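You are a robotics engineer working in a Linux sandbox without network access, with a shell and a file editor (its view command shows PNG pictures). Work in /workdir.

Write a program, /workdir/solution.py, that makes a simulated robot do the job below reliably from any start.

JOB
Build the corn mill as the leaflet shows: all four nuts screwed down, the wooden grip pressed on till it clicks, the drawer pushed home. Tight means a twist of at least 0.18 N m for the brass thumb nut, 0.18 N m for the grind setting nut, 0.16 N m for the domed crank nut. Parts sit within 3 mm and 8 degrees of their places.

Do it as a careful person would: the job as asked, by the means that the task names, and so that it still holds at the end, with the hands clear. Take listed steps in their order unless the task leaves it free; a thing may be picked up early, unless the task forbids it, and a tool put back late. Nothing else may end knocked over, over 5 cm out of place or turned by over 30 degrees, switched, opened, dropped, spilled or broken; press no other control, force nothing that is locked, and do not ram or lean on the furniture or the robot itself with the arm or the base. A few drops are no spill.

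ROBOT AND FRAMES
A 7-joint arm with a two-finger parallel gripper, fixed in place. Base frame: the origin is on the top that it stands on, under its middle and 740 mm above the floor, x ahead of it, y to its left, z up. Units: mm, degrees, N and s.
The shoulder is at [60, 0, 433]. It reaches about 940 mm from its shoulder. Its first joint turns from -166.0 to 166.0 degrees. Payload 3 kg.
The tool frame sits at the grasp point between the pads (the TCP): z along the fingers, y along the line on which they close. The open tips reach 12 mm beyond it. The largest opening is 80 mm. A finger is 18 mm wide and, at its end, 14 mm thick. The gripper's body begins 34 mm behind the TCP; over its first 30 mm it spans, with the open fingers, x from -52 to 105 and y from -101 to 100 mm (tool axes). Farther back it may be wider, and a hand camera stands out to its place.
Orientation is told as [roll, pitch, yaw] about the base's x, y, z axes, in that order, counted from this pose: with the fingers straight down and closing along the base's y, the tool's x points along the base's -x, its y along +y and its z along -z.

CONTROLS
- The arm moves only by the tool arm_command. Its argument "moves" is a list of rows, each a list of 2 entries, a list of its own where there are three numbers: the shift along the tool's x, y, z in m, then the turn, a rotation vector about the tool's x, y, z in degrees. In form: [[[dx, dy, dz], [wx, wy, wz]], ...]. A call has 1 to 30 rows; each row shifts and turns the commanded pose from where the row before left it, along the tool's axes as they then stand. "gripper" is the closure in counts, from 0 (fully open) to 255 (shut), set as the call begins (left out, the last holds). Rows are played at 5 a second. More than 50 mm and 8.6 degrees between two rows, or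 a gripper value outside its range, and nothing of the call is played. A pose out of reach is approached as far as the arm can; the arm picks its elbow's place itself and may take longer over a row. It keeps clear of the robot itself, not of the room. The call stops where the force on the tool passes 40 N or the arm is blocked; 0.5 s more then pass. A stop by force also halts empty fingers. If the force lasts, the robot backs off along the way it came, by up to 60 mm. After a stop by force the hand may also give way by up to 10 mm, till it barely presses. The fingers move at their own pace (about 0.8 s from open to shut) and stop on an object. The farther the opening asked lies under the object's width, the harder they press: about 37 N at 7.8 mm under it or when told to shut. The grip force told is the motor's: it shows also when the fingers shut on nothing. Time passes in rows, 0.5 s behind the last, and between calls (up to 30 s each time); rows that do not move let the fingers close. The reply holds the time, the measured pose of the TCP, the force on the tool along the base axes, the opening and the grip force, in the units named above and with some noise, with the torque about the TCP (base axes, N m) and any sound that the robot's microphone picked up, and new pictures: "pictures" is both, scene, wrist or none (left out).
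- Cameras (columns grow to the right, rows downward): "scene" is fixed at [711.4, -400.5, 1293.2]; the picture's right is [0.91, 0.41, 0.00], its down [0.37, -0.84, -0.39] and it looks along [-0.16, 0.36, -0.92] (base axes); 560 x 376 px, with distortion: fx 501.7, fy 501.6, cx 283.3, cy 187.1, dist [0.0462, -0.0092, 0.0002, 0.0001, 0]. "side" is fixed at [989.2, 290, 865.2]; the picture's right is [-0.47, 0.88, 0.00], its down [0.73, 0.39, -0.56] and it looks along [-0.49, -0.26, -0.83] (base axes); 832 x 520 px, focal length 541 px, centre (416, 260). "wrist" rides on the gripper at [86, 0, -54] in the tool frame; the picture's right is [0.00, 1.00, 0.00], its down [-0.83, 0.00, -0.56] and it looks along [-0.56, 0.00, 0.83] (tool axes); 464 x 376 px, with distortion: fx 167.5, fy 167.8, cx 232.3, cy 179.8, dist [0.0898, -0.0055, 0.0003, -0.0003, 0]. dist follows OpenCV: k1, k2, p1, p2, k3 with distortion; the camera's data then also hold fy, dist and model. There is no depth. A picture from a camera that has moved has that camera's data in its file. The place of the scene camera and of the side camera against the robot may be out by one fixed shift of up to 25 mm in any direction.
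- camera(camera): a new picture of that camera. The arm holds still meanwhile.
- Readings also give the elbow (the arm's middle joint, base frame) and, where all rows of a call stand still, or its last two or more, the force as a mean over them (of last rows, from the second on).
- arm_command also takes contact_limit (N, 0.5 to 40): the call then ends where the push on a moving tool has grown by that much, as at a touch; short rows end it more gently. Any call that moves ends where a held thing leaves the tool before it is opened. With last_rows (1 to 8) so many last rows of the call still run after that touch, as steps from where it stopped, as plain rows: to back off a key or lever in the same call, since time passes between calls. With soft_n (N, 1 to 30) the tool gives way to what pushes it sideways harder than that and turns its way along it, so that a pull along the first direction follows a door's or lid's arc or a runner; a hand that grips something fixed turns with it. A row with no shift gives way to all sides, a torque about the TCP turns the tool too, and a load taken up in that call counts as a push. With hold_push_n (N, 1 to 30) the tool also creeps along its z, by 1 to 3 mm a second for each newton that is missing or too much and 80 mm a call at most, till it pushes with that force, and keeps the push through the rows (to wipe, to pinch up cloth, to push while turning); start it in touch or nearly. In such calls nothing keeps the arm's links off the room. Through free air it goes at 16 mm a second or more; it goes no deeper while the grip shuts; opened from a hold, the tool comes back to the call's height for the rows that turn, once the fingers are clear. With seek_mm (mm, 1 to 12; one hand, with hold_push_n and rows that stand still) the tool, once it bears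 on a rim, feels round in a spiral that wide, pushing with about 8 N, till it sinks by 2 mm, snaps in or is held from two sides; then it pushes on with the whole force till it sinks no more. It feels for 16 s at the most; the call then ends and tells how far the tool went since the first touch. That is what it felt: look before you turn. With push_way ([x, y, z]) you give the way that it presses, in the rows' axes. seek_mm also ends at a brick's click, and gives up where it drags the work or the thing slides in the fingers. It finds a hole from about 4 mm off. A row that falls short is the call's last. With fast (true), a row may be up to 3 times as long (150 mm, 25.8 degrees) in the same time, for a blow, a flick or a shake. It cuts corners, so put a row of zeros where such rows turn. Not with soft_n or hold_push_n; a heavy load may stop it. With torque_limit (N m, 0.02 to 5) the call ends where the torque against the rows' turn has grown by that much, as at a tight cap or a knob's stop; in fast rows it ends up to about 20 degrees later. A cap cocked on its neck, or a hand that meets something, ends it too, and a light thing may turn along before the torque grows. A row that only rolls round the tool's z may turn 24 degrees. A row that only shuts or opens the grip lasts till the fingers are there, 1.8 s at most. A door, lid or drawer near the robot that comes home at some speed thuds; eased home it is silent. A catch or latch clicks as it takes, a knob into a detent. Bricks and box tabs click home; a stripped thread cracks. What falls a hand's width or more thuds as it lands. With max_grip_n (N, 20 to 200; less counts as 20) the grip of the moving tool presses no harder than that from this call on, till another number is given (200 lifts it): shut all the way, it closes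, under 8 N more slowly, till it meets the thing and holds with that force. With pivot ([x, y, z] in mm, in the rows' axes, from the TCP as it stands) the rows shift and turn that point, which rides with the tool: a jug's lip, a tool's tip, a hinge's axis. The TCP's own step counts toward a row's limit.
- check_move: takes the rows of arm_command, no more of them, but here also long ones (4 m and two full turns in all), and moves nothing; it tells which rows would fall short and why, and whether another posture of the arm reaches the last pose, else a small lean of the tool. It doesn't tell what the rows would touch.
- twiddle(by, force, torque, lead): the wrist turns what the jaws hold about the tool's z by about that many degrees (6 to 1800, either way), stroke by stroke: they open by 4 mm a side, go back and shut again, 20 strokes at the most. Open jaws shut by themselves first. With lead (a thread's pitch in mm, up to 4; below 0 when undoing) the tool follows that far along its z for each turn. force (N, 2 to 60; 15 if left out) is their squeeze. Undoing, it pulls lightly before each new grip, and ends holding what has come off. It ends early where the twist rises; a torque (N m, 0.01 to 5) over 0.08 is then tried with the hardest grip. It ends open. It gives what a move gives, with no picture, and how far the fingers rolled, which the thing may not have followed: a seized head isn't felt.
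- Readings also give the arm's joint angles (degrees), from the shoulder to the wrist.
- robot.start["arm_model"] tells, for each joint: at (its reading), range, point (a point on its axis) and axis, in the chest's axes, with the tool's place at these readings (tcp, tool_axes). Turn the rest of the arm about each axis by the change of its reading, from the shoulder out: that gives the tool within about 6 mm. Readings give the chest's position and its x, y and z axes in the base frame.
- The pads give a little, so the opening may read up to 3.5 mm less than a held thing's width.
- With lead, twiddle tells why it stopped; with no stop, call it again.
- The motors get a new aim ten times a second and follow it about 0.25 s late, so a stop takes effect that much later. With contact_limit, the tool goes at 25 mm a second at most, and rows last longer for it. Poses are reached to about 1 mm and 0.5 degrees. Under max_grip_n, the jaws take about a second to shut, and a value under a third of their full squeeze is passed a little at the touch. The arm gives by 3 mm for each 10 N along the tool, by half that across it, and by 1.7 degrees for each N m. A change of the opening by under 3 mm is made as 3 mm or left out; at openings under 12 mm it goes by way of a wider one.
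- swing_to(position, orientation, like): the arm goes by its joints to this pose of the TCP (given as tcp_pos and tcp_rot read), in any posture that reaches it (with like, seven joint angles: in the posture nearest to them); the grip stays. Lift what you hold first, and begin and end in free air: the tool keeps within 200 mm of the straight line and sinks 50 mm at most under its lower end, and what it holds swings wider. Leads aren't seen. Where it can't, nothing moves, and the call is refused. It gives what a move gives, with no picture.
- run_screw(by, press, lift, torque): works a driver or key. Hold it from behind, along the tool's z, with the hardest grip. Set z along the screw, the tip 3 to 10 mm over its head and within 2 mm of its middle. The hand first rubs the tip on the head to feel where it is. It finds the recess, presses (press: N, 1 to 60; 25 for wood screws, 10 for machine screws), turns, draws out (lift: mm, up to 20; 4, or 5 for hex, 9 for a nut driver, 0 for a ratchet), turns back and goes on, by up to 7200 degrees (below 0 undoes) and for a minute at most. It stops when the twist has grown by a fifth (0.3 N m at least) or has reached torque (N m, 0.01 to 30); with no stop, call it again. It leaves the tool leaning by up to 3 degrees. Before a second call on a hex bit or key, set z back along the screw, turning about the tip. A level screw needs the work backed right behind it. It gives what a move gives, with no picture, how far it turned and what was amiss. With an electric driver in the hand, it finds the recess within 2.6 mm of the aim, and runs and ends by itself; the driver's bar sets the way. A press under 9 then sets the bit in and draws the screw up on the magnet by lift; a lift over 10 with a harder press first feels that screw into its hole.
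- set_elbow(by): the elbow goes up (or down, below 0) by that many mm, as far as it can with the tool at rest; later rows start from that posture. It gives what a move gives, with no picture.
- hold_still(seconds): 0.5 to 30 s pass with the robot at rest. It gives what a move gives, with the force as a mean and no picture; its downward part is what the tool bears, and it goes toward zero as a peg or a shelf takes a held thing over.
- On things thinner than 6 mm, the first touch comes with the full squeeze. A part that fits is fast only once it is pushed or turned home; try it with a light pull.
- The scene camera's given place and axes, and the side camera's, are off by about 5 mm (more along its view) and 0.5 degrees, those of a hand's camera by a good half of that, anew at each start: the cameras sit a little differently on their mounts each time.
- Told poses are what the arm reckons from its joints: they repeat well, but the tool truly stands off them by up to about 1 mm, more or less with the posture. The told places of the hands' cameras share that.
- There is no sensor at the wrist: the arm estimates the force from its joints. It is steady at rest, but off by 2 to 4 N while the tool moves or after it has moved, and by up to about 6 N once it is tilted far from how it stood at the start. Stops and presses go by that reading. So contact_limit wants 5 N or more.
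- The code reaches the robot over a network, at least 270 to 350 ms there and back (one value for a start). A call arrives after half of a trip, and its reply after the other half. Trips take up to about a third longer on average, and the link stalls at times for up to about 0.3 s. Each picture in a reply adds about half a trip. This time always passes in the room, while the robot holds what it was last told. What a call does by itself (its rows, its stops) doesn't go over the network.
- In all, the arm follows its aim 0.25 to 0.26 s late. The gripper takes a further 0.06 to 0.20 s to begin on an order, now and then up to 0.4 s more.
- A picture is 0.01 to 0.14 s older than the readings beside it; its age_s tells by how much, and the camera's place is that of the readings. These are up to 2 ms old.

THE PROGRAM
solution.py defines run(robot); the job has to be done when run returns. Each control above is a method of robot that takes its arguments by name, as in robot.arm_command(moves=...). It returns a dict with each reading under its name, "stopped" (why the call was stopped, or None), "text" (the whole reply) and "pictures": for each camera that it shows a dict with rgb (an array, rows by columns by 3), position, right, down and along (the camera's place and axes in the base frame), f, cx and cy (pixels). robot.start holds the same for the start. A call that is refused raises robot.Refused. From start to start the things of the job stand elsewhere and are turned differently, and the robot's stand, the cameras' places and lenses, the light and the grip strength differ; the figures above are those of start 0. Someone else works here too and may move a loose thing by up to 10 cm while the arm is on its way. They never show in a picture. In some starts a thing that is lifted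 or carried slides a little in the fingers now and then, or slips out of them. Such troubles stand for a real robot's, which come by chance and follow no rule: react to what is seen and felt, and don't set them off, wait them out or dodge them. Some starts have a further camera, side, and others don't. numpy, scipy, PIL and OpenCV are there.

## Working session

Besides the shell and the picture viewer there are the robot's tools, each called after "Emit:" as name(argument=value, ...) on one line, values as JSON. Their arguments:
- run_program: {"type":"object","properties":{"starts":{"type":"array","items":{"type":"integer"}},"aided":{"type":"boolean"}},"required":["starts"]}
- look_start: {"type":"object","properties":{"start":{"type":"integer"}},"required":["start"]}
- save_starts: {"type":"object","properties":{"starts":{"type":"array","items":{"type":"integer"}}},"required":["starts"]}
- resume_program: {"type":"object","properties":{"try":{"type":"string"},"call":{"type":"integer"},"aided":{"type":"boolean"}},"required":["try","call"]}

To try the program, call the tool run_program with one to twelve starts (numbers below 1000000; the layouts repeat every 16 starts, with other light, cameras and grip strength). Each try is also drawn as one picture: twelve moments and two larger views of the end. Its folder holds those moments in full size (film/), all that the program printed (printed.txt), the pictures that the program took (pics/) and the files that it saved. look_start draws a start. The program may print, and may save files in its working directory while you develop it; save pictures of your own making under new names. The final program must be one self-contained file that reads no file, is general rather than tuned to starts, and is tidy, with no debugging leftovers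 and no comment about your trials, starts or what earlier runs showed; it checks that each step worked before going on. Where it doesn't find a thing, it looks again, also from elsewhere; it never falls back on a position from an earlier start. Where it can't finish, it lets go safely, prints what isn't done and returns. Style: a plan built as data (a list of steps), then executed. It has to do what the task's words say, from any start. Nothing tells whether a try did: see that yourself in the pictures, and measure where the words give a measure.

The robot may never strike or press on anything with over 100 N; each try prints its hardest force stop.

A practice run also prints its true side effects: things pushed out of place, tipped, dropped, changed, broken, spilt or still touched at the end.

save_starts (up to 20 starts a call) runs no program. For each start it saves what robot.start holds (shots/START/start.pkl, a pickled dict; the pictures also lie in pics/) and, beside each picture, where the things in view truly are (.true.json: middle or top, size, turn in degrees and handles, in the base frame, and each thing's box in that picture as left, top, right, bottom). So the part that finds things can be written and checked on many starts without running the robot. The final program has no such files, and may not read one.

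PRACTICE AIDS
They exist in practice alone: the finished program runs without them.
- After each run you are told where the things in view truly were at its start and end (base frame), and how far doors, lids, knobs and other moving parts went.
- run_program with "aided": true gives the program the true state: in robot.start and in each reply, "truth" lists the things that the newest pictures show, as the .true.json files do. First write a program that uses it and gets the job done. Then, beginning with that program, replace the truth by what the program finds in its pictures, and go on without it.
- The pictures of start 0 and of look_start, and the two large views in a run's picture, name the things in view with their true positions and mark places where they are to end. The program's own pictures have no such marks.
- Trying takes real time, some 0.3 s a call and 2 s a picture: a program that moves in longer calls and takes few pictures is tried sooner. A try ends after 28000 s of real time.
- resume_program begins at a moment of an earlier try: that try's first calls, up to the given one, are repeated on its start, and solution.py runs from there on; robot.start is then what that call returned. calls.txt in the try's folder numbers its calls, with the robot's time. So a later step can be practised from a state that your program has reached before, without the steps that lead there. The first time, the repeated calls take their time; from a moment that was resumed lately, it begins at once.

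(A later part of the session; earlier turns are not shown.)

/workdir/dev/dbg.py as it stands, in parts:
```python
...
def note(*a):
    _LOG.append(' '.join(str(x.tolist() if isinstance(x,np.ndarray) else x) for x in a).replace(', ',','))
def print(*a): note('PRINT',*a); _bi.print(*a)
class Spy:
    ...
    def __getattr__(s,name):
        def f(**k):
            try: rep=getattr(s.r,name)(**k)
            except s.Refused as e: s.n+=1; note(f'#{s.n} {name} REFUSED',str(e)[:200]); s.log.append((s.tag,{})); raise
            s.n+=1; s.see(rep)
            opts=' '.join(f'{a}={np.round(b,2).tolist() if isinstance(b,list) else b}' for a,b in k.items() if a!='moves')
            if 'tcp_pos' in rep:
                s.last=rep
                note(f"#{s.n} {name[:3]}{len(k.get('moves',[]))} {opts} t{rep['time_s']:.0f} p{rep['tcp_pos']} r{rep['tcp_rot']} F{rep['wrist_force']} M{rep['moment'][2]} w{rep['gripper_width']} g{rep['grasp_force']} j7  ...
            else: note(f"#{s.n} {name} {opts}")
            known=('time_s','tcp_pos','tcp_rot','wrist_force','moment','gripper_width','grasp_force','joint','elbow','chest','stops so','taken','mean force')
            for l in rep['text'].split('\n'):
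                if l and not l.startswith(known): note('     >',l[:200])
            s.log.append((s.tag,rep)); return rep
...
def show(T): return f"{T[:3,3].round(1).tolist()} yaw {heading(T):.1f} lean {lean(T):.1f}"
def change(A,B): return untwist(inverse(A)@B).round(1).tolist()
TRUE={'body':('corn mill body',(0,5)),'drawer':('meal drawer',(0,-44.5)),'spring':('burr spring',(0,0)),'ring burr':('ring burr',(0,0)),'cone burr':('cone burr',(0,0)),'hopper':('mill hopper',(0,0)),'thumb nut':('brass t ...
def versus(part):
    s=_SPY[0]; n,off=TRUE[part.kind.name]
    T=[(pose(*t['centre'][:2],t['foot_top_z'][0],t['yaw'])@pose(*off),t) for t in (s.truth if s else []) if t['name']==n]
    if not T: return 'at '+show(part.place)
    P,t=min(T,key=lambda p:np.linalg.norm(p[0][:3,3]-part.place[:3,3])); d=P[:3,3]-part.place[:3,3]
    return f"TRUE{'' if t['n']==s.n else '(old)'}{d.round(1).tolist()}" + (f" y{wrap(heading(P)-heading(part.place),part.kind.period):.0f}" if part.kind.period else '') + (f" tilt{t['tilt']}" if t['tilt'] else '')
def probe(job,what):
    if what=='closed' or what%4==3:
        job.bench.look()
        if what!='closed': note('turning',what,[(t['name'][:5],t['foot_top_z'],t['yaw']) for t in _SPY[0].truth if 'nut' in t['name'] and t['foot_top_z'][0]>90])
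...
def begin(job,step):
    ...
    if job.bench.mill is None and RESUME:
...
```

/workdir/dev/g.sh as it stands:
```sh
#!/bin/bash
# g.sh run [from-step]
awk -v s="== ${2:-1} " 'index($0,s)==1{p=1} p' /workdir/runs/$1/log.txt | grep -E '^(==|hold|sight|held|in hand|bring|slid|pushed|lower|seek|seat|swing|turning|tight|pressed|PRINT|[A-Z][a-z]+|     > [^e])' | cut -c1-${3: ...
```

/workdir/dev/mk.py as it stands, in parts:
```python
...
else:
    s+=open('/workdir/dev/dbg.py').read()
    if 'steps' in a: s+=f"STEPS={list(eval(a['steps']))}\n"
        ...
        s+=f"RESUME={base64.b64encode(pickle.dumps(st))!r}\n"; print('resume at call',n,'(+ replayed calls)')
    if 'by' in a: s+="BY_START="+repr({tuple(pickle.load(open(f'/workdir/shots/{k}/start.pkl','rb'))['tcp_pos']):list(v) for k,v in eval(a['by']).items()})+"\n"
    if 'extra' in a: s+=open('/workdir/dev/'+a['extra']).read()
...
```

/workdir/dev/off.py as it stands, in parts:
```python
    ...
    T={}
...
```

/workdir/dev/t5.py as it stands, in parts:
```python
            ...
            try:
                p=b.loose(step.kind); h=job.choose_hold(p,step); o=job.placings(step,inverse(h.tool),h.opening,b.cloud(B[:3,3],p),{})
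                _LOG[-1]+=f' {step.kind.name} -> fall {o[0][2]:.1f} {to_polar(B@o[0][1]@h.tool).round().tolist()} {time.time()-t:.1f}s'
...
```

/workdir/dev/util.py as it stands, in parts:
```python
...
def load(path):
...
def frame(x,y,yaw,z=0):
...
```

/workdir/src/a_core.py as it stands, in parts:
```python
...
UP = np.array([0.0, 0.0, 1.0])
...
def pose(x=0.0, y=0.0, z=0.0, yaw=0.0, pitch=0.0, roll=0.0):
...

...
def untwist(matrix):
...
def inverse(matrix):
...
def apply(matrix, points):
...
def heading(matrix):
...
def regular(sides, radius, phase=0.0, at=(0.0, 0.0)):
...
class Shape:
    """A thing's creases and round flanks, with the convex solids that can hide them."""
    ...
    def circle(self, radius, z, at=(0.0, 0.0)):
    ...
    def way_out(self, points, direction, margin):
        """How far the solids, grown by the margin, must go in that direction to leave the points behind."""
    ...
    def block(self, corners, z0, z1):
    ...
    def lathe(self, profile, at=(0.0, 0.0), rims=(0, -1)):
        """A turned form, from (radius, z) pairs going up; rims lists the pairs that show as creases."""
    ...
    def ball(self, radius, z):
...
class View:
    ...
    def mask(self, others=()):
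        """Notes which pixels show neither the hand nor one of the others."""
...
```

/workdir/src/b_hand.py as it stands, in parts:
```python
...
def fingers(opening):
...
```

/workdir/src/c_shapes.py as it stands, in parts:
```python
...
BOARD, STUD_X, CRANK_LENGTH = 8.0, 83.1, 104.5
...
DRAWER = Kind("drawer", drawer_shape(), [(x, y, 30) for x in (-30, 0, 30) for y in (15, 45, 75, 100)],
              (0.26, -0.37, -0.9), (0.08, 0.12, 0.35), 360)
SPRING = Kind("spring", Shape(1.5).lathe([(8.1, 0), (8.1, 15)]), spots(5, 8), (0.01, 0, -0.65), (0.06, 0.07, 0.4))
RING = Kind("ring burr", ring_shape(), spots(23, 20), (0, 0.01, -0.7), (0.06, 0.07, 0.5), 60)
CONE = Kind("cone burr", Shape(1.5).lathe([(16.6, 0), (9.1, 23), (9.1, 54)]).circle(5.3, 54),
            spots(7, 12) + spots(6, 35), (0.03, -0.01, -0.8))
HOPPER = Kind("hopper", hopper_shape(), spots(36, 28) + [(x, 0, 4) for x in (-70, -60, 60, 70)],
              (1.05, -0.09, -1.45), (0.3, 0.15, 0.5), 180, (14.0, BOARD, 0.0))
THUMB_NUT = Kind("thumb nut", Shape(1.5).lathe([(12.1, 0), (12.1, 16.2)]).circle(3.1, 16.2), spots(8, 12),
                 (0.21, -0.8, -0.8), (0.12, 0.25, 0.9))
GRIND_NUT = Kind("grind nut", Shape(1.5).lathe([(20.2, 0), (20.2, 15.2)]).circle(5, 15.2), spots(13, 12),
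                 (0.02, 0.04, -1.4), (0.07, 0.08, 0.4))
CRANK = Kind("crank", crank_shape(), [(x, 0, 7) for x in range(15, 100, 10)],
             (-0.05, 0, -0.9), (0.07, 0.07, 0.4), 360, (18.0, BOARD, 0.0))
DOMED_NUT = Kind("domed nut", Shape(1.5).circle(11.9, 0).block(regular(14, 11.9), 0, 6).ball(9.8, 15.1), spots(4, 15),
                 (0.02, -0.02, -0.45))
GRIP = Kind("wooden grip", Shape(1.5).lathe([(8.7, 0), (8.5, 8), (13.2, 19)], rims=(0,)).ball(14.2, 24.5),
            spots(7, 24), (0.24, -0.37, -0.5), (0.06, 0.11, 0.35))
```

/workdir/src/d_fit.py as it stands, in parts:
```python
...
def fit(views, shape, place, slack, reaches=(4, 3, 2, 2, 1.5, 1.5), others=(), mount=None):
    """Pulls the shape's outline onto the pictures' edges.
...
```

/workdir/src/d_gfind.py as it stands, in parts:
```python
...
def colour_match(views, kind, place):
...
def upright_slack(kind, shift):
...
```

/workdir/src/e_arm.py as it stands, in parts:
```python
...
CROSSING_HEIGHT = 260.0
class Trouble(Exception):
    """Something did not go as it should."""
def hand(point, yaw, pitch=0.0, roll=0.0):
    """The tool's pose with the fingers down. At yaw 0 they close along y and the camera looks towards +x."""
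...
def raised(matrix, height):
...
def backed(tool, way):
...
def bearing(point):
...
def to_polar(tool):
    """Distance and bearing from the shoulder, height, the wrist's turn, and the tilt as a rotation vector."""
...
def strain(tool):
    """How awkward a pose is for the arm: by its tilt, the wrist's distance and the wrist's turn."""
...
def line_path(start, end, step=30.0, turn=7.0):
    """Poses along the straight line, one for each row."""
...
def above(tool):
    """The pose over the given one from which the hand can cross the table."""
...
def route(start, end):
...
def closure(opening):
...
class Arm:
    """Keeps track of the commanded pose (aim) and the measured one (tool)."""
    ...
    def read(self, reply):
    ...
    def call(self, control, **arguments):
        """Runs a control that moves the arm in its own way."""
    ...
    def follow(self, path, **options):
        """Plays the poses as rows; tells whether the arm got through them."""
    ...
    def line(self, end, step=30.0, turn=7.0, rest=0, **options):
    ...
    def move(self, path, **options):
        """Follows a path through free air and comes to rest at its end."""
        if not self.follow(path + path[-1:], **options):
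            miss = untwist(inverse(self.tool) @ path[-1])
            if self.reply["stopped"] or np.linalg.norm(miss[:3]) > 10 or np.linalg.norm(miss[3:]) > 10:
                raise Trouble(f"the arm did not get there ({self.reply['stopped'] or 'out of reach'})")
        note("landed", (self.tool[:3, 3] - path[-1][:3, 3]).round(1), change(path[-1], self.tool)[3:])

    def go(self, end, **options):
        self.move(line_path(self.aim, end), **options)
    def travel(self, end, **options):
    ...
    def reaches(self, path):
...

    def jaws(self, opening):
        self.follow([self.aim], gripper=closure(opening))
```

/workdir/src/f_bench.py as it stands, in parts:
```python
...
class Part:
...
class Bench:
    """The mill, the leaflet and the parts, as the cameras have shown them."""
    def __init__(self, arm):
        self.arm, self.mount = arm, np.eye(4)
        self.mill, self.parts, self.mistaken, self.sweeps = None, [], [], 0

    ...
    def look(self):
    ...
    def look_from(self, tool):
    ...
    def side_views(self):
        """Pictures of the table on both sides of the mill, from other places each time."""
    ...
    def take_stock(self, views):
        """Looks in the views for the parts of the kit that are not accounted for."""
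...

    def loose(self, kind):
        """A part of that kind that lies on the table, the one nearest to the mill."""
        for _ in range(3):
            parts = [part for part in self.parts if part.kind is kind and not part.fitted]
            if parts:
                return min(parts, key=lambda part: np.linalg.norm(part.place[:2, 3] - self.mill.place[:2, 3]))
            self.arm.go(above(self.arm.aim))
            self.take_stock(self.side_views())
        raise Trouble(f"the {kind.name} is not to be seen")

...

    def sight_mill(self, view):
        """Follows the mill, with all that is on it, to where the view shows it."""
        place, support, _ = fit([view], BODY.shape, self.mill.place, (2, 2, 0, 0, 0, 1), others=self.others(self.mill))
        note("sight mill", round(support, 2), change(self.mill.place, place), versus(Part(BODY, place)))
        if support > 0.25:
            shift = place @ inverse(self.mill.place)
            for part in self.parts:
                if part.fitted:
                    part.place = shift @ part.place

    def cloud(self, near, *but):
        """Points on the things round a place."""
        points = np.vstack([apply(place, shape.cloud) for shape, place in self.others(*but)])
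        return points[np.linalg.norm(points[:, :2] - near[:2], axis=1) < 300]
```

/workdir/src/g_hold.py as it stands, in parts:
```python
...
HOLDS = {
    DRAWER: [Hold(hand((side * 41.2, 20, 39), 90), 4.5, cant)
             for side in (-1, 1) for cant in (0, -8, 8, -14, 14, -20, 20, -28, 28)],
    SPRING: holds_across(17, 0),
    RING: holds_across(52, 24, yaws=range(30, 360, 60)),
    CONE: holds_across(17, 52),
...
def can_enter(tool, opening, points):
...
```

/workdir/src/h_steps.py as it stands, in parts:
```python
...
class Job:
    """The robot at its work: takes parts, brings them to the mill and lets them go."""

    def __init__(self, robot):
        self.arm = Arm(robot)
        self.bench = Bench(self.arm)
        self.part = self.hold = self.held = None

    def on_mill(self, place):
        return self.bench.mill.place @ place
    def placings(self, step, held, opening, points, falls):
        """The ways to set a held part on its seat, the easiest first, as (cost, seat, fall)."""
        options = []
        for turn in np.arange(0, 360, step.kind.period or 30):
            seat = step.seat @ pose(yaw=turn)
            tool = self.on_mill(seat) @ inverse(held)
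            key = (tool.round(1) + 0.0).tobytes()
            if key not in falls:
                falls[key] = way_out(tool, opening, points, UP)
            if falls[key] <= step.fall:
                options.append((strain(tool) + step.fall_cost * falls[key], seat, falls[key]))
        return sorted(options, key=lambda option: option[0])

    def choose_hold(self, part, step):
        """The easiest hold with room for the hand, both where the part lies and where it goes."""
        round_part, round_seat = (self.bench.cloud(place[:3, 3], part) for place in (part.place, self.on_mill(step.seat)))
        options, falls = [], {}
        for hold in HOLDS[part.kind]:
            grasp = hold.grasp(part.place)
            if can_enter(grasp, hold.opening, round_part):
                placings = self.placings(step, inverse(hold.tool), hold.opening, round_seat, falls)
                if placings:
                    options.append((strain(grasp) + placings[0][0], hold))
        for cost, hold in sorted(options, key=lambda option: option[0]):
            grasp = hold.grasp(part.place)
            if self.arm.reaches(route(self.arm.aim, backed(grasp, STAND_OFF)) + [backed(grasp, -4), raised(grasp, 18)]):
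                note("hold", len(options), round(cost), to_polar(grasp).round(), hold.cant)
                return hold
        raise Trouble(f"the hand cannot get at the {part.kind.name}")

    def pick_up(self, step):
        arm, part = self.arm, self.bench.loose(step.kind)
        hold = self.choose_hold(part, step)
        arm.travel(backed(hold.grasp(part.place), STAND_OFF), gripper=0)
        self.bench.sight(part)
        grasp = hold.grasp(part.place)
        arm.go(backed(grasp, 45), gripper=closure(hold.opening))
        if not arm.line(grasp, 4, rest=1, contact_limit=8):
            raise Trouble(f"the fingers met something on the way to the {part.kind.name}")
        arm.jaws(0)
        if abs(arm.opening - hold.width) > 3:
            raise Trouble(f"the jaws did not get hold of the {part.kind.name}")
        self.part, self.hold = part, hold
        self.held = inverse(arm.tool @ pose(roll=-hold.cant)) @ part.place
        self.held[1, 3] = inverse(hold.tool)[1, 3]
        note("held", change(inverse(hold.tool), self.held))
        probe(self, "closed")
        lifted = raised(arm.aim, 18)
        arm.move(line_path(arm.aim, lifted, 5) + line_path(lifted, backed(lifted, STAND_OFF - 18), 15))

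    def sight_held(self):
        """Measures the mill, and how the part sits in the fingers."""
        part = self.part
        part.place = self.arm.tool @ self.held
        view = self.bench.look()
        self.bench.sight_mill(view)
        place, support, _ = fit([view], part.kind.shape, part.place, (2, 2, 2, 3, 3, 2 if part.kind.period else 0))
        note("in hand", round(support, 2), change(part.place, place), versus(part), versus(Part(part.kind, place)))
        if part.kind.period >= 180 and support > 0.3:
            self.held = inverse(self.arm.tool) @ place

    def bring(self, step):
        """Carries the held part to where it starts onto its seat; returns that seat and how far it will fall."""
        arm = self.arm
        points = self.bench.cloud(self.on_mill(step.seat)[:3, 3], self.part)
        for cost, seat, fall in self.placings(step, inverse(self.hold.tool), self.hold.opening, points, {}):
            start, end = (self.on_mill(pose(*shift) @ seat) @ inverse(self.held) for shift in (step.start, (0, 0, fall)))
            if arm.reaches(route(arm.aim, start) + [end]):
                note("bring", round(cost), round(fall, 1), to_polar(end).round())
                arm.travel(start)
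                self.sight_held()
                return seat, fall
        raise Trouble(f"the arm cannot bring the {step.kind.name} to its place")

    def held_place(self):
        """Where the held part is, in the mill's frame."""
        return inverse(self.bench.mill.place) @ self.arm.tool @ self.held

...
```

View /workdir/dev/t.png

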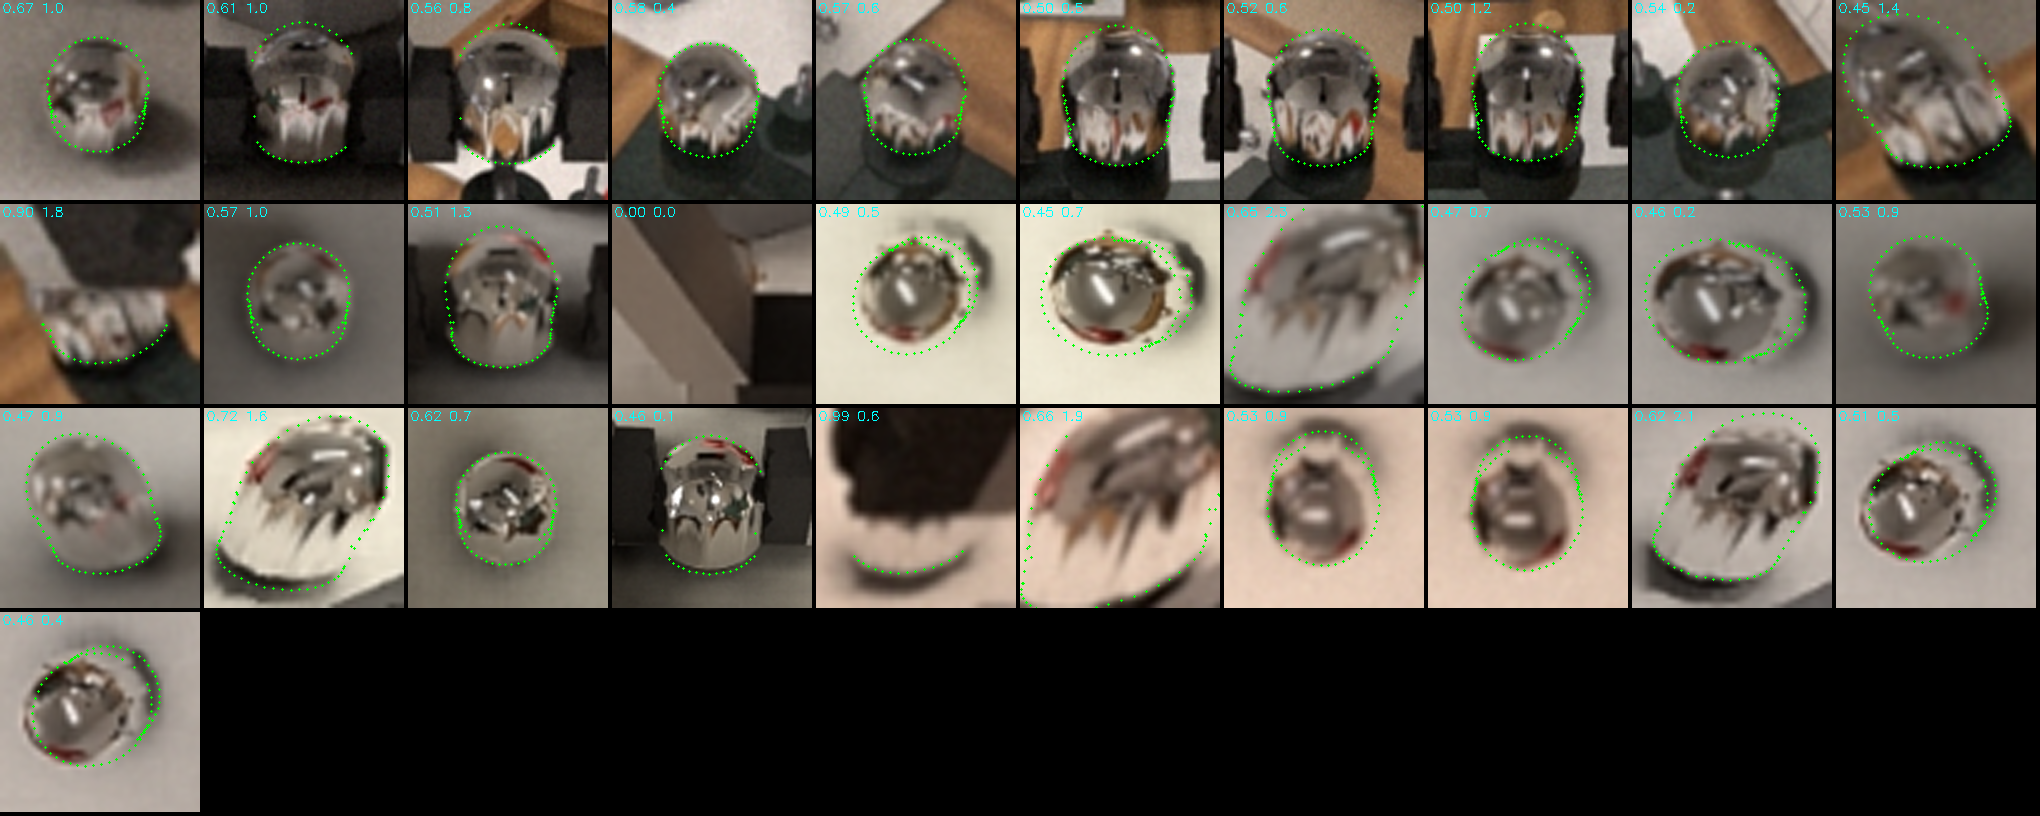

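```bash
cd /workdir && grep -h -E "^(seat|pushed)" runs/01[2346]*/log.txt | sort | cut -c1-110; grep -h -E "^(bring)" runs/01[36]*/log.txt | sort | uniq | awk '$3>0'
```

```text
pushed [-0.1,-84.1,52.7,-122.0,122.4,9.9]
pushed [-0.9,-84.1,53.3,-122.4,121.9,10.5]
pushed [0.1,-84.8,53.9,-122.1,122.4,10.5]
pushed [0.7,-83.9,52.9,-121.9,122.3,10.3]
seat cone burr 0.36 [-0.1,0.4,3.2,1.2,-1.7,0.0] TRUE[-0.6,-0.4,0.0]
seat cone burr 0.4 [0.3,-0.0,2.7,-0.8,0.1,-0.0] TRUE[0.2,-0.2,0.0]
seat cone burr 0.53 [0.2,-0.1,1.7,-0.5,0.7,-0.0] TRUE[-1.1,-1.5,0.0]
seat crank 0.42 [0.8,0.0,0.5,0.4,-0.4,0.1] TRUE[-0.6,-1.8,-15.0] y0 tilt8
seat crank 0.46 [0.4,-0.2,0.1,0.2,-0.6,-0.1] TRUE[-0.5,-1.4,-15.0] y-0 tilt8
seat crank 0.53 [0.3,-0.9,0.6,-0.6,0.1,1.1] TRUE[-1.0,-1.3,-15.0] y0 tilt8
seat domed nut 0.53 [0.0,-0.3,-1.9,0.2,0.2,0.0] TRUE[0.5,-0.4,-2.0]
seat domed nut 0.59 [-0.2,-0.2,-0.9,0.2,-0.2,0.0] TRUE[-0.0,-0.0,-0.5]
seat drawer 0.31 [-0.4,-0.1,1.1,0.2,-1.2,0.6] TRUE[-0.8,4.7,0.0] y0
seat drawer 0.37 [0.2,0.1,2.2,0.0,-0.0,0.1] TRUE[-0.9,3.8,0.0] y1
seat drawer 0.46 [0.7,-0.3,0.6,0.1,0.1,-0.0] TRUE[0.3,3.9,0.0] y0
seat drawer 0.65 [-0.6,-0.3,-1.8,0.3,-0.1,0.1] TRUE[3.0,3.1,0.0] y0
seat grind nut 0.43 [0.2,-0.1,-1.3,-0.5,0.1,0.0] TRUE[0.5,-0.1,0.0]
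seat grind nut 0.53 [-0.1,-0.2,-1.6,0.2,-0.6,-0.0] TRUE[0.4,0.5,-1.0]
seat grind nut 0.55 [-0.1,0.1,-0.9,0.2,-0.3,0.0] TRUE[-0.1,0.2,-1.0]
seat grind nut 0.59 [-0.3,0.2,-0.9,-0.5,-0.1,-0.0] TRUE[0.2,-0.0,0.0]
seat hopper 0.66 [-0.7,-0.1,0.1,0.0,-0.1,-0.1] TRUE[0.7,0.8,0.0] y0
seat hopper 0.77 [0.2,-0.3,0.4,-0.0,0.1,-0.2] TRUE[-0.3,1.6,0.0] y0
seat ring burr 0.59 [0.2,0.2,-5.1,-0.2,0.2,-0.3] TRUE[-0.3,0.2,0.0] y-1
seat ring burr 0.91 [0.0,-0.0,-3.1,-0.0,-0.2,-0.9] TRUE[0.3,-1.2,0.0] y-1
seat spring 0.51 [0.2,0.3,2.7,-0.4,0.2,0.0] TRUE[0.4,-1.0,0.0]
seat spring 0.58 [-0.4,0.5,0.1,-0.5,-0.5,-0.0] TRUE[-0.1,0.8,0.0]
seat spring 0.63 [0.3,0.1,1.9,-0.1,0.4,0.0] TRUE[-0.9,0.3,0.0]
seat spring 0.64 [0.4,-0.2,2.2,0.1,0.5,0.0] TRUE[-0.2,-1.8,0.0]
seat spring 0.72 [0.4,-0.1,3.3,0.1,0.6,-0.0] TRUE[0.3,-0.6,0.0]
seat thumb nut 0.55 [-0.2,-0.0,-0.9,-0.4,-0.4,-0.0] TRUE[-0.6,0.8,0.0]
seat thumb nut 0.68 [0.1,-0.6,-0.4,-0.3,0.3,0.0] TRUE[0.9,1.3,0.0]
seat thumb nut 0.69 [0.5,-0.9,2.5,0.1,1.2,-0.0] TRUE[-3.7,1.7,0.0]
seat thumb nut 0.7 [0.1,0.0,-0.7,-0.2,0.2,0.0] TRUE[-0.8,0.4,0.0]
seat wooden grip 0.13 [-0.3,-0.1,0.4,0.1,-0.6,0.0] TRUE[-0.1,-4.4,-18.0] tilt10
seat wooden grip 0.22 [-0.1,0.3,-0.7,0.0,-0.1,-0.0] TRUE[-0.1,-4.4,-23.0] tilt10
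seat wooden grip 0.29 [-0.5,-0.1,-0.4,0.1,-0.8,0.0] TRUE[-5.6,-0.8,2.0]
seat wooden grip 0.33 [-0.1,0.1,-1.1,0.3,-0.2,-0.0] TRUE[-5.4,-1.1,-3.0]
bring 2 13.0 [530.0,-14.0,161.0,47.0,-0.0,0.0]
bring 2 13.0 [531.0,-14.0,161.0,49.0,-0.0,0.0]
bring 3 13.0 [557.0,-22.0,160.0,57.0,0.0,0.0]
bring 3 14.0 [512.0,-22.0,160.0,87.0,0.0,0.0]
bring 4 14.0 [496.0,-15.0,161.0,114.0,0.0,0.0]
bring 53 4.3 [530.0,-14.0,109.0,107.0,-40.0,-12.0]
bring 53 4.3 [557.0,-23.0,108.0,117.0,-37.0,-19.0]
bring 8 67.0 [515.0,-72.0,160.0,30.0,-0.0,-0.0]
bring 8 67.0 [531.0,-14.0,161.0,47.0,-0.0,-0.0]
bring 8 67.0 [531.0,-14.0,161.0,49.0,0.0,-0.0]
bring 8 67.0 [552.0,-10.0,160.0,50.0,-0.0,-0.0]
bring 9 67.0 [557.0,-23.0,161.0,57.0,-0.0,-0.0]
```

```bash
cd /workdir && cp -r src /tmp/src_v1 && python3 - <<'EOF'
import re
def sub(p,a,b):
    s=open(p).read(); assert s.count(a)==1,(p,a,s.count(a)); open(p,'w').write(s.replace(a,b))
sub('src/c_shapes.py','Shape(1.5).circle(11.9, 0).block(regular(14, 11.9), 0, 6).ball(9.8, 15.1)','Shape(1.5).lathe([(11.3, 2.2), (11.3, 12)], rims=(0,)).ball(10.9, 12.3)')
sub('src/e_arm.py','''        note("landed", (self.tool[:3, 3] - path[-1][:3, 3]).round(1), change(path[-1], self.tool)[3:])
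''','''        note("landed", (self.tool[:3, 3] - path[-1][:3, 3]).round(1), change(path[-1], self.tool)[3:])
        self.aim = self.tool
''')
sub('src/e_arm.py','''    def jaws(self, opening):
        self.follow([self.aim], gripper=closure(opening))
''','''    def jaws(self, opening):
        self.follow([self.aim], gripper=closure(opening))

    def roll(self, angle, opening, lead, **options):
        """Sets the jaws, then rolls about the tool's axis as a screw of that lead does."""
        shares = np.linspace(0, 1, int(np.ceil(abs(angle) / 23.5)) + 1)
        path = [self.aim @ pose(z=lead * angle * share / 360, yaw=angle * share) for share in shares]
        return self.follow(path, gripper=closure(opening), **options)
''')
s=open('src/f_bench.py').read()
a=s.index('    def loose(self, kind):'); b=s.index('    def sight_mill(self, view):')
s=s[:a]+'''    def lose(self, part, near):
        """Forgets where a part is, but not where to look for it first."""
        self.parts.remove(part)
        self.traces[part.kind] = near[:3, 3]

    def views_round(self, point):
        return [self.look_from(above(hand([*point[:2], 0], bearing(point) + spin))) for spin in (0, 85, 170)]

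    def loose(self, kind):
        """A part of that kind that is not fitted yet, the one nearest to the mill."""
        for _ in range(4):
            parts = [part for part in self.parts if part.kind is kind and not part.fitted]
            if parts:
                return min(parts, key=lambda part: np.linalg.norm(part.place[:2, 3] - self.mill.place[:2, 3]))
            self.arm.go(above(self.arm.aim))
            self.take_stock(self.views_round(self.traces.pop(kind)) if kind in self.traces else self.side_views())
        raise Trouble(f"the {kind.name} is not to be seen")

    def sight(self, part, views):
        """Measures a loose part from close by; one that is not where it was is forgotten."""
        others, kind = self.others(part), part.kind
        views = [view.mask(others) for view in views]
        starts = [part.place @ pose(*shift) for shift in ((0, 0), *regular(4, 4.0))]
        fits = [fit(views, kind.shape, start, upright_slack(kind, 4), (4, 3, 2, 1.5, 1.5), others) for start in starts]
        place, support, _ = max(fits, key=lambda result: result[1])
        note("sight", kind.name, round(support, 2), round(colour_match(views, kind, place), 2), change(part.place, place), versus(Part(kind, place)))
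        if support < 0.35:
            self.lose(part, part.place)
            raise Trouble(f"the {kind.name} is no longer where it was")
        part.place = place

'''+s[b:]
s=s.replace("self.mill, self.parts, self.mistaken, self.sweeps = None, [], [], 0","self.mill, self.parts, self.mistaken, self.traces, self.sweeps = None, [], [], {}, 0")
open('src/f_bench.py','w').write(s)
EOF
cat > src/h_job.py <<'EOF'


# ---------------------------------------------------------------- handling parts

STAND_OFF = 70.0


class Job:
    """The robot at its work: takes parts, brings them to the mill and lets them go."""

    def __init__(self, robot):
        self.arm = Arm(robot)
        self.bench = Bench(self.arm)
        self.part = self.hold = self.held = self.way_back = None

    def on_mill(self, place):
        return self.bench.mill.place @ place

    def placings(self, step, held, opening, points, falls):
        """The ways to set a held part on its seat, the easiest first, as (cost, seat, fall)."""
        options = []
        for turn in np.arange(0, 360, step.kind.period or 30):
            seat = step.seat @ pose(yaw=turn)
            tool = self.on_mill(seat) @ inverse(held)
            key = (tool.round(1) + 0.0).tobytes()
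            if key not in falls:
                falls[key] = way_out(tool, opening, points, UP)
            if falls[key] <= step.fall:
                options.append((strain(tool) + step.fall_cost * falls[key], seat, falls[key]))
        return sorted(options, key=lambda option: option[0])

    def choose_hold(self, part, step):
        """The easiest hold with room for the hand, both where the part lies and where it goes."""
        round_part = self.bench.cloud(part.place, part)
        round_seat = self.bench.cloud(self.on_mill(step.seat), part)
        options, falls = [], {}
        for hold in HOLDS[part.kind]:
            grasp = hold.grasp(part.place)
            if can_enter(grasp, hold.opening, round_part):
                placings = self.placings(step, inverse(hold.tool), hold.opening, round_seat, falls)
                if placings:
                    options.append((strain(grasp) + placings[0][0], hold))
        for cost, hold in sorted(options, key=lambda option: option[0]):
            grasp = hold.grasp(part.place)
            if self.arm.reaches(route(self.arm.aim, backed(grasp, STAND_OFF)) + [backed(grasp, -4), raised(grasp, 18)]):
                note("hold", len(options), round(cost), to_polar(grasp).round(), hold.cant)
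                return hold
        raise Trouble(f"the hand cannot get at the {part.kind.name}")

    def pick_up(self, step):
        arm, bench, part = self.arm, self.bench, self.bench.loose(step.kind)
        hold, views = self.choose_hold(part, step), []
        for go, way in ((arm.travel, STAND_OFF), (arm.go, 32)):
            go(backed(hold.grasp(part.place), way), gripper=0 if way == STAND_OFF else closure(hold.opening))
            views.append(bench.look())
            bench.sight(part, views)
        if not arm.line(hold.grasp(part.place), 4, rest=1, contact_limit=8):
            raise Trouble(f"the fingers met something on the way to the {part.kind.name}")
        arm.jaws(0)
        if abs(arm.opening - hold.width) > 3:
            arm.jaws(hold.opening)
            bench.lose(part, part.place)
            raise Trouble(f"the jaws did not get hold of the {part.kind.name}")
        self.part, self.hold = part, hold
        self.held = inverse(arm.tool @ pose(roll=-hold.cant)) @ part.place
        self.held[1, 3] = inverse(hold.tool)[1, 3]
        note("held", arm.opening, change(inverse(hold.tool), self.held))
        probe(self, "closed")
        lifted = raised(arm.aim, 18)
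        self.way_back = [arm.aim, lifted, backed(lifted, STAND_OFF - 18)]
        arm.move(line_path(arm.aim, lifted, 5) + line_path(lifted, self.way_back[-1], 15))

    def is_holding(self):
        return self.part is not None and self.arm.opening > 0.5 * self.hold.width

    def sight_held(self):
        """Measures the mill, and how the part sits in the fingers."""
        part = self.part
        part.place = self.arm.tool @ self.held
        view = self.bench.look()
        self.bench.sight_mill(view)
        place, support, _ = fit([view], part.kind.shape, part.place, (2, 2, 2, 3, 3, 2 if part.kind.period else 0))
        note("in hand", round(support, 2), change(part.place, place), versus(part), versus(Part(part.kind, place)))
        if part.kind.period >= 180 and support > 0.3:
            self.held = inverse(self.arm.tool) @ place

    def bring(self, step):
        """Carries the held part to where it starts onto its seat; returns that seat and how far it will fall."""
        arm = self.arm
        points = self.bench.cloud(self.on_mill(step.seat), self.part)
        for cost, seat, fall in self.placings(step, inverse(self.hold.tool), self.hold.opening, points, {}):
            start, end = (self.tool_for(pose(*shift) @ seat) for shift in (step.start, (0, 0, fall)))
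            if arm.reaches(route(arm.aim, start) + [end]):
                note("bring", round(cost), round(fall, 1), to_polar(end).round())
                arm.travel(start)
                self.way_back.append(start)
                self.sight_held()
                return seat, fall
        raise Trouble(f"the arm cannot bring the {step.kind.name} to its place")

    def tool_for(self, place):
        """The tool's pose that puts the held part at a place in the mill's frame."""
        return self.on_mill(place) @ inverse(self.held)

    def held_place(self):
        """Where the held part is, in the mill's frame."""
        return inverse(self.bench.mill.place) @ self.arm.tool @ self.held

    def lower(self, height):
        """Slides the held part down over its pin, feeling for the way where it bears; tells whether it got down."""
        arm = self.arm
        for attempt in range(7):
            if attempt % 2:
                arm.follow([arm.aim] * 3, hold_push_n=7, seek_mm=3, push_way=(-UP @ arm.aim[:3, :3]).tolist())
            else:
                arm.line(raised(arm.aim, height - self.held_place()[2, 3]), 2, contact_limit=6)
            note("seek" if attempt % 2 else "lower", show(self.held_place()), versus(Part(self.part.kind, arm.tool @ self.held)))
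            if self.held_place()[2, 3] < height + 2 or not self.is_holding():
                return True
        return False

    def let_go(self, place):
        part, self.part = self.part, None
        part.place = place
        self.arm.jaws(self.hold.opening)
        self.arm.go(backed(self.arm.aim, 50))
        return part

    def put_back(self):
        """Takes the held part off the mill, and sets it down where it was taken from."""
        arm, (grasp, lifted, stand_off, *starts) = self.arm, self.way_back
        for start in starts:
            way = start[:3, 3] - arm.aim[:3, 3]
            level = pose(*way[:2], 0) @ arm.aim
            arm.follow(line_path(arm.aim, level, 5) + line_path(level, start, 5), contact_limit=20)
        arm.travel(stand_off)
        arm.go(lifted)
        arm.line(grasp, 2, contact_limit=6)
        self.let_go(arm.tool @ pose(roll=-self.hold.cant) @ self.held)

    def recover(self):
        """Frees the hand after trouble, and brings it up clear of everything."""
        arm = self.arm
        arm.follow([arm.aim] * 3)
        if self.is_holding():
            self.put_back()
        elif self.part is not None:
            self.bench.lose(self.part, arm.tool)
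            self.part = None
        elif arm.tool[2, 3] < CROSSING_HEIGHT - 40:
            arm.line(backed(arm.aim, 50), 5, contact_limit=15)
        arm.go(above(arm.aim))

    def inspect(self, part, seat, axis):
        """Looks at a part on the mill from aslant; returns how far along the axis it stands off its seat."""
        arm, bench, place = self.arm, self.bench, self.on_mill(seat)
        yaw = bearing(arm.aim[:3, 3]) + to_polar(arm.aim)[3]
        arm.travel(hand([*place[:2, 3], 245], yaw) @ pose(x=70), gripper=0)
        view = bench.look()
        bench.sight_mill(view)
        slack = np.r_[0.5 + 2 * np.abs(axis @ seat[:3, :3]), 1, 1, 1 if part.kind.period else 0]
        fits = [fit([view], part.kind.shape, self.on_mill(pose(*axis * way) @ seat), slack, (3, 2, 1.5, 1.5),
                    bench.others(part)) for way in (0, 5, 10, 15)]
        place, support, _ = max(zip(fits, (0.1, 0, 0, 0)), key=lambda pair: pair[0][1] + pair[1])[0]
        off = ((inverse(bench.mill.place) @ place)[:3, 3] - seat[:3, 3]) @ axis
        note("seat", part.kind.name, round(off, 1), [round(f[1], 2) for f in fits], change(self.on_mill(seat), place), versus(Part(part.kind, self.on_mill(seat))))
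        return off, support

    def fitted_at(self, step):
        parts = [part for part in self.bench.parts if part.kind is step.kind and part.fitted]
        return min(parts, key=lambda part: np.linalg.norm(part.place[:3, 3] - self.on_mill(step.seat)[:3, 3]))
EOF
rm src/h_steps.py; cat > src/i_steps.py <<'EOF'


# ---------------------------------------------------------------- the steps

FRONT = np.array([0.0, -1.0, 0.0])


def survey(job, step):
    job.bench.survey()


def put_on(job, step):
    job.pick_up(step)
    seat, fall = job.bring(step)
    job.arm.go(job.tool_for(pose(*step.start) @ seat))
    if not job.lower(seat[2, 3] + fall):
        raise Trouble(f"the {step.kind.name} does not go down")
    seat = seat @ pose(pitch=step.sag)
    part = job.let_go(job.on_mill(seat))
    part.fitted = True
    job.inspect(part, seat, UP)


def slide_in(job, step):
    """Sets the drawer's back end down on the mill's foot, and slides it in till the foot carries it."""
    arm = job.arm

    def tool_for(y, z, dip=0.0):
        return job.tool_for(pose(0, y, z, roll=-dip))

    job.pick_up(step)
    job.bring(step)
    arm.go(tool_for(-192, 22))
    job.sight_held()
    arm.move(line_path(arm.aim, tool_for(-190, 14.5, 1.7), 3))
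    way = line_path(arm.aim, tool_for(-160, 14.5, 1.5), 2) + line_path(tool_for(-160, 14.5, 1.5), tool_for(-115, 13), 3)
    arm.follow(way, contact_limit=10)
    note("slid", show(job.held_place()))
    if job.held_place()[1, 3] < -126:
        raise Trouble("the drawer does not go in")
    job.let_go(job.on_mill(pose(0, job.held_place()[1, 3], step.seat[2, 3]))).fitted = True


def push_home(job, step):
    """Pushes on the drawer's front, with a finger on each side of its knob."""
    arm, part = job.arm, job.fitted_at(step)

    def tool_at(y, z=54):
        return job.on_mill(hand((0, y, z), 90, -10))

    arm.travel(tool_at(-160, 110), gripper=closure(40))
    arm.go(tool_at(-160))
    arm.line(tool_at(-78), 3, contact_limit=9)
    note("pushed", untwist(inverse(job.bench.mill.place) @ arm.tool).round(1))
    arm.move(line_path(arm.aim, tool_at(-115)) + line_path(tool_at(-115), tool_at(-130, 110)))
    part.place = job.on_mill(step.seat)
    job.inspect(part, step.seat, FRONT)


def widest_swing(job, part, place, opening):
    """The yaw from which the hand can turn a nut farthest without meeting anything, and how far that is."""
    points, best, swing = job.bench.cloud(place, part), (0, 0), -5
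    for yaw in bearing(place[:3, 3]) + np.arange(-70, 201, 5):
        swing = swing + 5 if can_enter(hand(place[:3, 3], yaw), opening + 5, points) else -5
        best = max(best, (swing, yaw))
    return best[::-1]


def screw_down(job, step):
    arm, part = job.arm, job.fitted_at(step)
    opening, middle = HOLDS[step.kind][0].width + 9, raised(step.seat, 15.5)
    yaw, swing = widest_swing(job, part, job.on_mill(middle), opening)
    note("swing", round(yaw - heading(job.bench.mill.place)) % 360, swing)
    arm.travel(backed(hand(job.on_mill(middle)[:3, 3], yaw), 40), gripper=closure(opening))
    job.bench.sight_mill(job.bench.look())
    start = hand(job.on_mill(middle)[:3, 3], yaw)
    if not arm.line(start, 4, contact_limit=8):
        raise Trouble(f"the fingers met something on the way to the {part.kind.name}")
    for count in range(int(7.5 * 360 / swing) + 1):
        if arm.roll(swing, 0, step.lead, torque_limit=0.25):
            arm.roll(-swing, opening, step.lead)
        else:
            arm.jaws(opening)
            arm.move(line_path(arm.aim, start))
            if count * swing > 4.5 * 360:
                break
    note("tight after", count * swing / 360)
    ladder(job, step, start, opening)
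    arm.go(backed(arm.aim, 50))
    part.place = job.on_mill(step.seat)
    job.inspect(part, step.seat, UP)


def straighten(job, step):
    """Brings the crank to the middle of its play, by pinching its end."""
    arm = job.arm
    pinch = job.on_mill(hand(apply(step.seat, (CRANK_LENGTH, 0, 14)), 270))
    arm.travel(backed(pinch, 45), gripper=closure(50))
    job.bench.sight_mill(job.bench.look())
    arm.line(job.on_mill(hand(apply(step.seat, (CRANK_LENGTH, 0, 14)), 270)), 4, contact_limit=8)
    arm.follow([arm.aim] * 4, gripper=255)
    arm.jaws(50)
    arm.go(backed(arm.aim, 45))
    job.fitted_at(step).place = job.on_mill(step.seat)
    job.inspect(job.fitted_at(step), step.seat, UP)


def press_on(job, step):
    arm, part = job.arm, job.fitted_at(step)
    top = job.on_mill(hand(apply(step.seat, (0, 0, 38.5 + 12)), 270))
    arm.travel(backed(top, 25), gripper=255)
    arm.line(backed(top, -14), 1, contact_limit=30)
    note("pressed", change(top, arm.tool))
    arm.go(backed(arm.aim, 40))
    part.place = job.on_mill(step.seat)
    job.inspect(part, step.seat, UP)


@dataclass(frozen=True, eq=False)
class Step:
    name: str
    action: Callable
    kind: Kind = None
    seat: np.ndarray = None  # where the part is to be after the step, in the mill's frame
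    start: tuple = None  # from where it is brought there, counted from the seat
    fall: float = 0.0  # how far it may slide down by itself where the hand cannot follow
    fall_cost: float = 0.1
    sag: float = 0.0  # how far it tips by its own weight once it is let go
    lead: float = 1.0


PLAN = [
    Step("find the mill and its parts", survey),
    Step("slide the drawer in", slide_in, DRAWER, pose(0, -115, 12), (0, -100, 50)),
    Step("push the drawer home", push_home, DRAWER, pose(0, -65.3, 12)),
    Step("put the spring on the spindle", put_on, SPRING, pose(z=80), (0, 0, 120), fall=75),
    Step("put the ring burr in its socket", put_on, RING, pose(z=80), (0, 0, 120), fall=60, fall_cost=2.0),
    Step("put the cone burr on the spindle", put_on, CONE, pose(z=96), (0, 0, 104), fall=20),
    Step("put the hopper on its studs", put_on, HOPPER, pose(z=104), (0, 0, 96), fall=17),
    Step("set the first thumb nut on its stud", put_on, THUMB_NUT, pose(STUD_X, 0, 115), (0, 0, 45)),
    Step("screw the first thumb nut down", screw_down, THUMB_NUT, pose(STUD_X, 0, 109)),
    Step("set the second thumb nut on its stud", put_on, THUMB_NUT, pose(-STUD_X, 0, 115), (0, 0, 45)),
    Step("screw the second thumb nut down", screw_down, THUMB_NUT, pose(-STUD_X, 0, 109)),
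    Step("set the grind nut on the spindle", put_on, GRIND_NUT, pose(z=158), (0, 0, 42)),
    Step("screw the grind nut down", screw_down, GRIND_NUT, pose(z=149.3), lead=1.5),
    Step("put the crank on the square", put_on, CRANK, pose(z=168, yaw=90), (0, 0, 33), sag=8),
    Step("set the domed nut on the spindle", put_on, DOMED_NUT, pose(z=184), (0, 0, 16)),
    Step("screw the domed nut down", screw_down, DOMED_NUT, pose(z=178)),
    Step("straighten the crank", straighten, CRANK, pose(z=168, yaw=90)),
    Step("set the grip on the crank's pin", put_on, GRIP, pose(0, CRANK_LENGTH, 180), (0, 0, 24)),
    Step("press the grip on", press_on, GRIP, pose(0, CRANK_LENGTH, 177.5)),
]
ATTEMPTS = 4


def carry_out(job, step):
    """Does a step, beginning it anew after trouble; tells whether it got done."""
    for _ in range(ATTEMPTS):
        try:
            step.action(job, step)
            return True
        except (Trouble, job.arm.robot.Refused) as trouble:
            print(f"{step.name}: {trouble}")
        job.recover()
    return False


def run(robot):
    job = Job(robot)
    for number, step in enumerate(PLAN):
        begin(job, step)
        if not carry_out(job, step):
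            print("Not done:", "; ".join(step.name for step in PLAN[number:]))
            break
    job.arm.go(above(raised(job.arm.aim, 50)))
EOF
python3 - <<'EOF'
def sub(p,a,b):
    s=open(p).read(); assert s.count(a)==1,(p,a,s.count(a)); open(p,'w').write(s.replace(a,b))
sub('/workdir/src/f_bench.py',"near[:2], axis=1) < 300]","near[:2, 3], axis=1) < 300]")
sub('/workdir/dev/dbg.py',"""ez{rep['elbow'][2]:.0f}")""","""ez{rep['elbow'][2]:.0f}"+_near(rep))""")
s=open('/workdir/dev/dbg.py').read()
s+='''
def _near(rep):
    T=[t for t in rep.get('truth') or [] if t['name'] in [v[0] for v in TRUE.values()] and t['name']!='corn mill body']
    if not T or not any(k in _SPY[0].tag for k in ('screw','straight','press')): return ''
    n=TRUE[{'thumb':'thumb nut','grind':'grind nut','domed':'domed nut','straight':'domed nut','press':'wooden grip'}[[k for k in ('thumb','grind','domed','straight','press') if k in _SPY[0].tag][0]]][0]
    C=[t for t in T if t['name']=='mill crank' and t['centre'][2]>100]; T=[t for t in T if t['name']==n]
    if not T: return ''
    t=min(T,key=lambda t:np.linalg.norm(np.subtract(t['centre'],rep['tcp_pos'])))
    return f" N z{t['foot_top_z'][0]:.0f} y{t['yaw']:.0f}"+(f" C y{C[0]['yaw']:.0f} t{C[0]['tilt']}" if C else '')
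def ladder(job,step,start,opening):
    arm=job.arm; v=int(round(_SPY[0].start['tcp_pos'][0]))%3; note('LADDER',v)
    arm.go(start@pose(yaw=15))
    if v==0:
        for T in (0.24,0.3,0.4,0.5,0.7,1.0):
            arm.call('twiddle',by=20,torque=T); arm.go(start@pose(yaw=15))
    if v==1:
        for k in range(3):
            arm.follow([arm.aim]*4,gripper=255); m0=arm.reply['moment'][2]; M=[]
            for j in range(3):
                arm.follow([arm.aim@pose(yaw=2),arm.aim@pose(yaw=4)]+[arm.aim@pose(yaw=4)]*2); M.append(arm.reply['moment'][2])
            arm.follow([arm.aim]*4,gripper=closure(opening)); note('TWIST',m0,M,arm.reply['moment'][2]); arm.go(start@pose(yaw=15))
    if v==2:
        arm.call('twiddle',by=20,torque=0.26); arm.go(start@pose(yaw=15))
'''
open('/workdir/dev/dbg.py','w').write(s)
import pickle
print({k:int(round(pickle.load(open(f'/workdir/shots/{k}/start.pkl','rb'))['tcp_pos'][0]))%3 for k in range(16)})
EOF
sed -i 's/b.cloud(B\[:3,3\],p)/b.cloud(B,p)/' dev/t5.py; python3 dev/mk.py && python3 dev/t5.py 0 3 2>&1 | grep -v found | cut -c1-150
```

```text
{0: 1, 1: 0, 2: 2, 3: 2, 4: 1, 5: 2, 6: 2, 7: 1, 8: 1, 9: 0, 10: 2, 11: 0, 12: 0, 13: 1, 14: 2, 15: 0}
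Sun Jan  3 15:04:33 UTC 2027
1382 lines
Traceback (most recent call last):
  File "/workdir/dev/t5.py", line 2, in <module>
    cal=pickle.load(open('cal010.pkl','rb'))
                    ~~~~^^^^^^^^^^^^^^^^^^^
FileNotFoundError: [Errno 2] No such file or directory: 'cal010.pkl'
```

```bash
cd /workdir/dev && python3 t5.py 0 3 2>&1 | grep -v found | cut -c1-150
```

```text
leaflet 0.69 [-16.0,136.7,0.0] yaw -14.8 lean 0.0
time 9
hold 17 14 [735.0,5.0,47.0,-92.0,-0.0,-0.0] 0 drawer -> fall 0.0 [405.0, -1.0, 51.0, -74.0, 0.0, 0.0] 0.2s
hold 34 12 [273.0,-2.0,22.0,32.0,0.0,0.0] 0.0 spring -> fall 67.0 [478.0, -11.0, 94.0, 56.0, 0.0, 0.0] 2.8s
hold 32 100 [651.0,5.0,32.0,88.0,-42.0,1.0] 0.0 ring burr -> fall 4.5 [478.0, -11.0, 104.0, 56.0, -35.0, 24.0] 1.8s
hold 46 5 [306.0,-24.0,60.0,54.0,0.0,0.0] 0.0 cone burr -> fall 13.0 [478.0, -11.0, 148.0, 56.0, 0.0, 0.0] 3.5s
hold 24 7 [705.0,-5.0,57.0,38.0,0.0,0.0] 0.0 hopper -> fall 14.0 [442.0, -8.0, 147.0, 52.0, 0.0, 0.0] 0.8s
hold 51 8 [202.0,-4.0,24.0,34.0,0.0,0.0] 0.0 thumb nut -> fall 0.0 [404.0, -16.0, 131.0, 31.0, 0.0, 0.0] 2.4s
hold 50 53 [133.0,-8.0,24.0,8.0,-2.0,15.0] 0.0 thumb nut -> fall 0.0 [554.0, -7.0, 131.0, 52.0, -12.0, 9.0] 1.8s
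hold 46 6 [241.0,-29.0,22.0,59.0,0.0,0.0] 0.0 grind nut -> fall 0.0 [478.0, -11.0, 172.0, 56.0, 0.0, 0.0] 2.5s
hold 10 38 [227.0,14.0,34.0,-9.0,2.0,15.0] 0.0 crank -> fall 0.0 [489.0, -13.0, 184.0, 118.0, -13.0, -7.0] 0.5s
hold 28 4 [653.0,-1.0,22.0,61.0,0.0,0.0] 0.0 domed nut -> fall 0.0 [478.0, -11.0, 198.0, 56.0, 0.0, 0.0] 2.8s
hold 82 21 [186.0,-41.0,36.0,41.0,0.0,0.0] 0.0 wooden grip -> fall 0.0 [531.0, -21.0, 208.0, 36.0, 0.0, 0.0] 2.7s
leaflet 0.61 [-58.8,103.4,0.0] yaw 2.6 lean 0.0
time 8
hold 17 27 [782.0,-51.0,47.0,-99.0,-1.0,-8.0] -8 drawer -> fall 0.0 [429.0, -64.0, 51.0, -74.0, 0.0, 0.0] 0.1s
hold 32 11 [300.0,-63.0,22.0,33.0,0.0,0.0] 0.0 spring -> fall 67.0 [501.0, -73.0, 94.0, 55.0, 0.0, 0.0] 2.2s
hold 40 100 [699.0,-50.0,32.0,140.0,-27.0,-32.0] 0.0 ring burr -> fall 4.3 [501.0, -73.0, 104.0, 115.0, -38.0, -18.0] 1.4s
hold 40 5 [351.0,-81.0,60.0,51.0,0.0,0.0] 0.0 cone burr -> fall 13.0 [501.0, -73.0, 148.0, 55.0, 0.0, 0.0] 3.6s
hold 24 7 [735.0,-60.0,57.0,29.0,0.0,0.0] 0.0 hopper -> fall 14.0 [465.0, -70.0, 147.0, 52.0, 0.0, 0.0] 0.8s
hold 52 7 [234.0,-68.0,24.0,38.0,0.0,0.0] 0.0 thumb nut -> fall 0.0 [427.0, -78.0, 131.0, 30.0, 0.0, 0.0] 2.5s
hold 45 37 [171.0,-77.0,24.0,47.0,0.0,0.0] 0.0 thumb nut -> fall 0.0 [577.0, -69.0, 131.0, 52.0, 0.0, 0.0] 1.9s
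hold 48 5 [290.0,-88.0,22.0,58.0,0.0,0.0] 0.0 grind nut -> fall 0.0 [501.0, -73.0, 172.0, 55.0, 0.0, 0.0] 2.7s
hold 10 37 [243.0,-52.0,34.0,5.0,-1.0,15.0] 0.0 crank -> fall 0.0 [512.0, -75.0, 184.0, 118.0, -13.0, -7.0] 0.5s
hold 59 5 [689.0,-56.0,22.0,56.0,0.0,0.0] 0.0 domed nut -> fall 0.0 [501.0, -73.0, 198.0, 55.0, 0.0, 0.0] 2.6s
hold 83 7 [241.0,-99.0,36.0,39.0,0.0,0.0] 0.0 wooden grip -> fall 0.0 [554.0, -83.0, 208.0, 35.0, 0.0, 0.0] 3.0s
```

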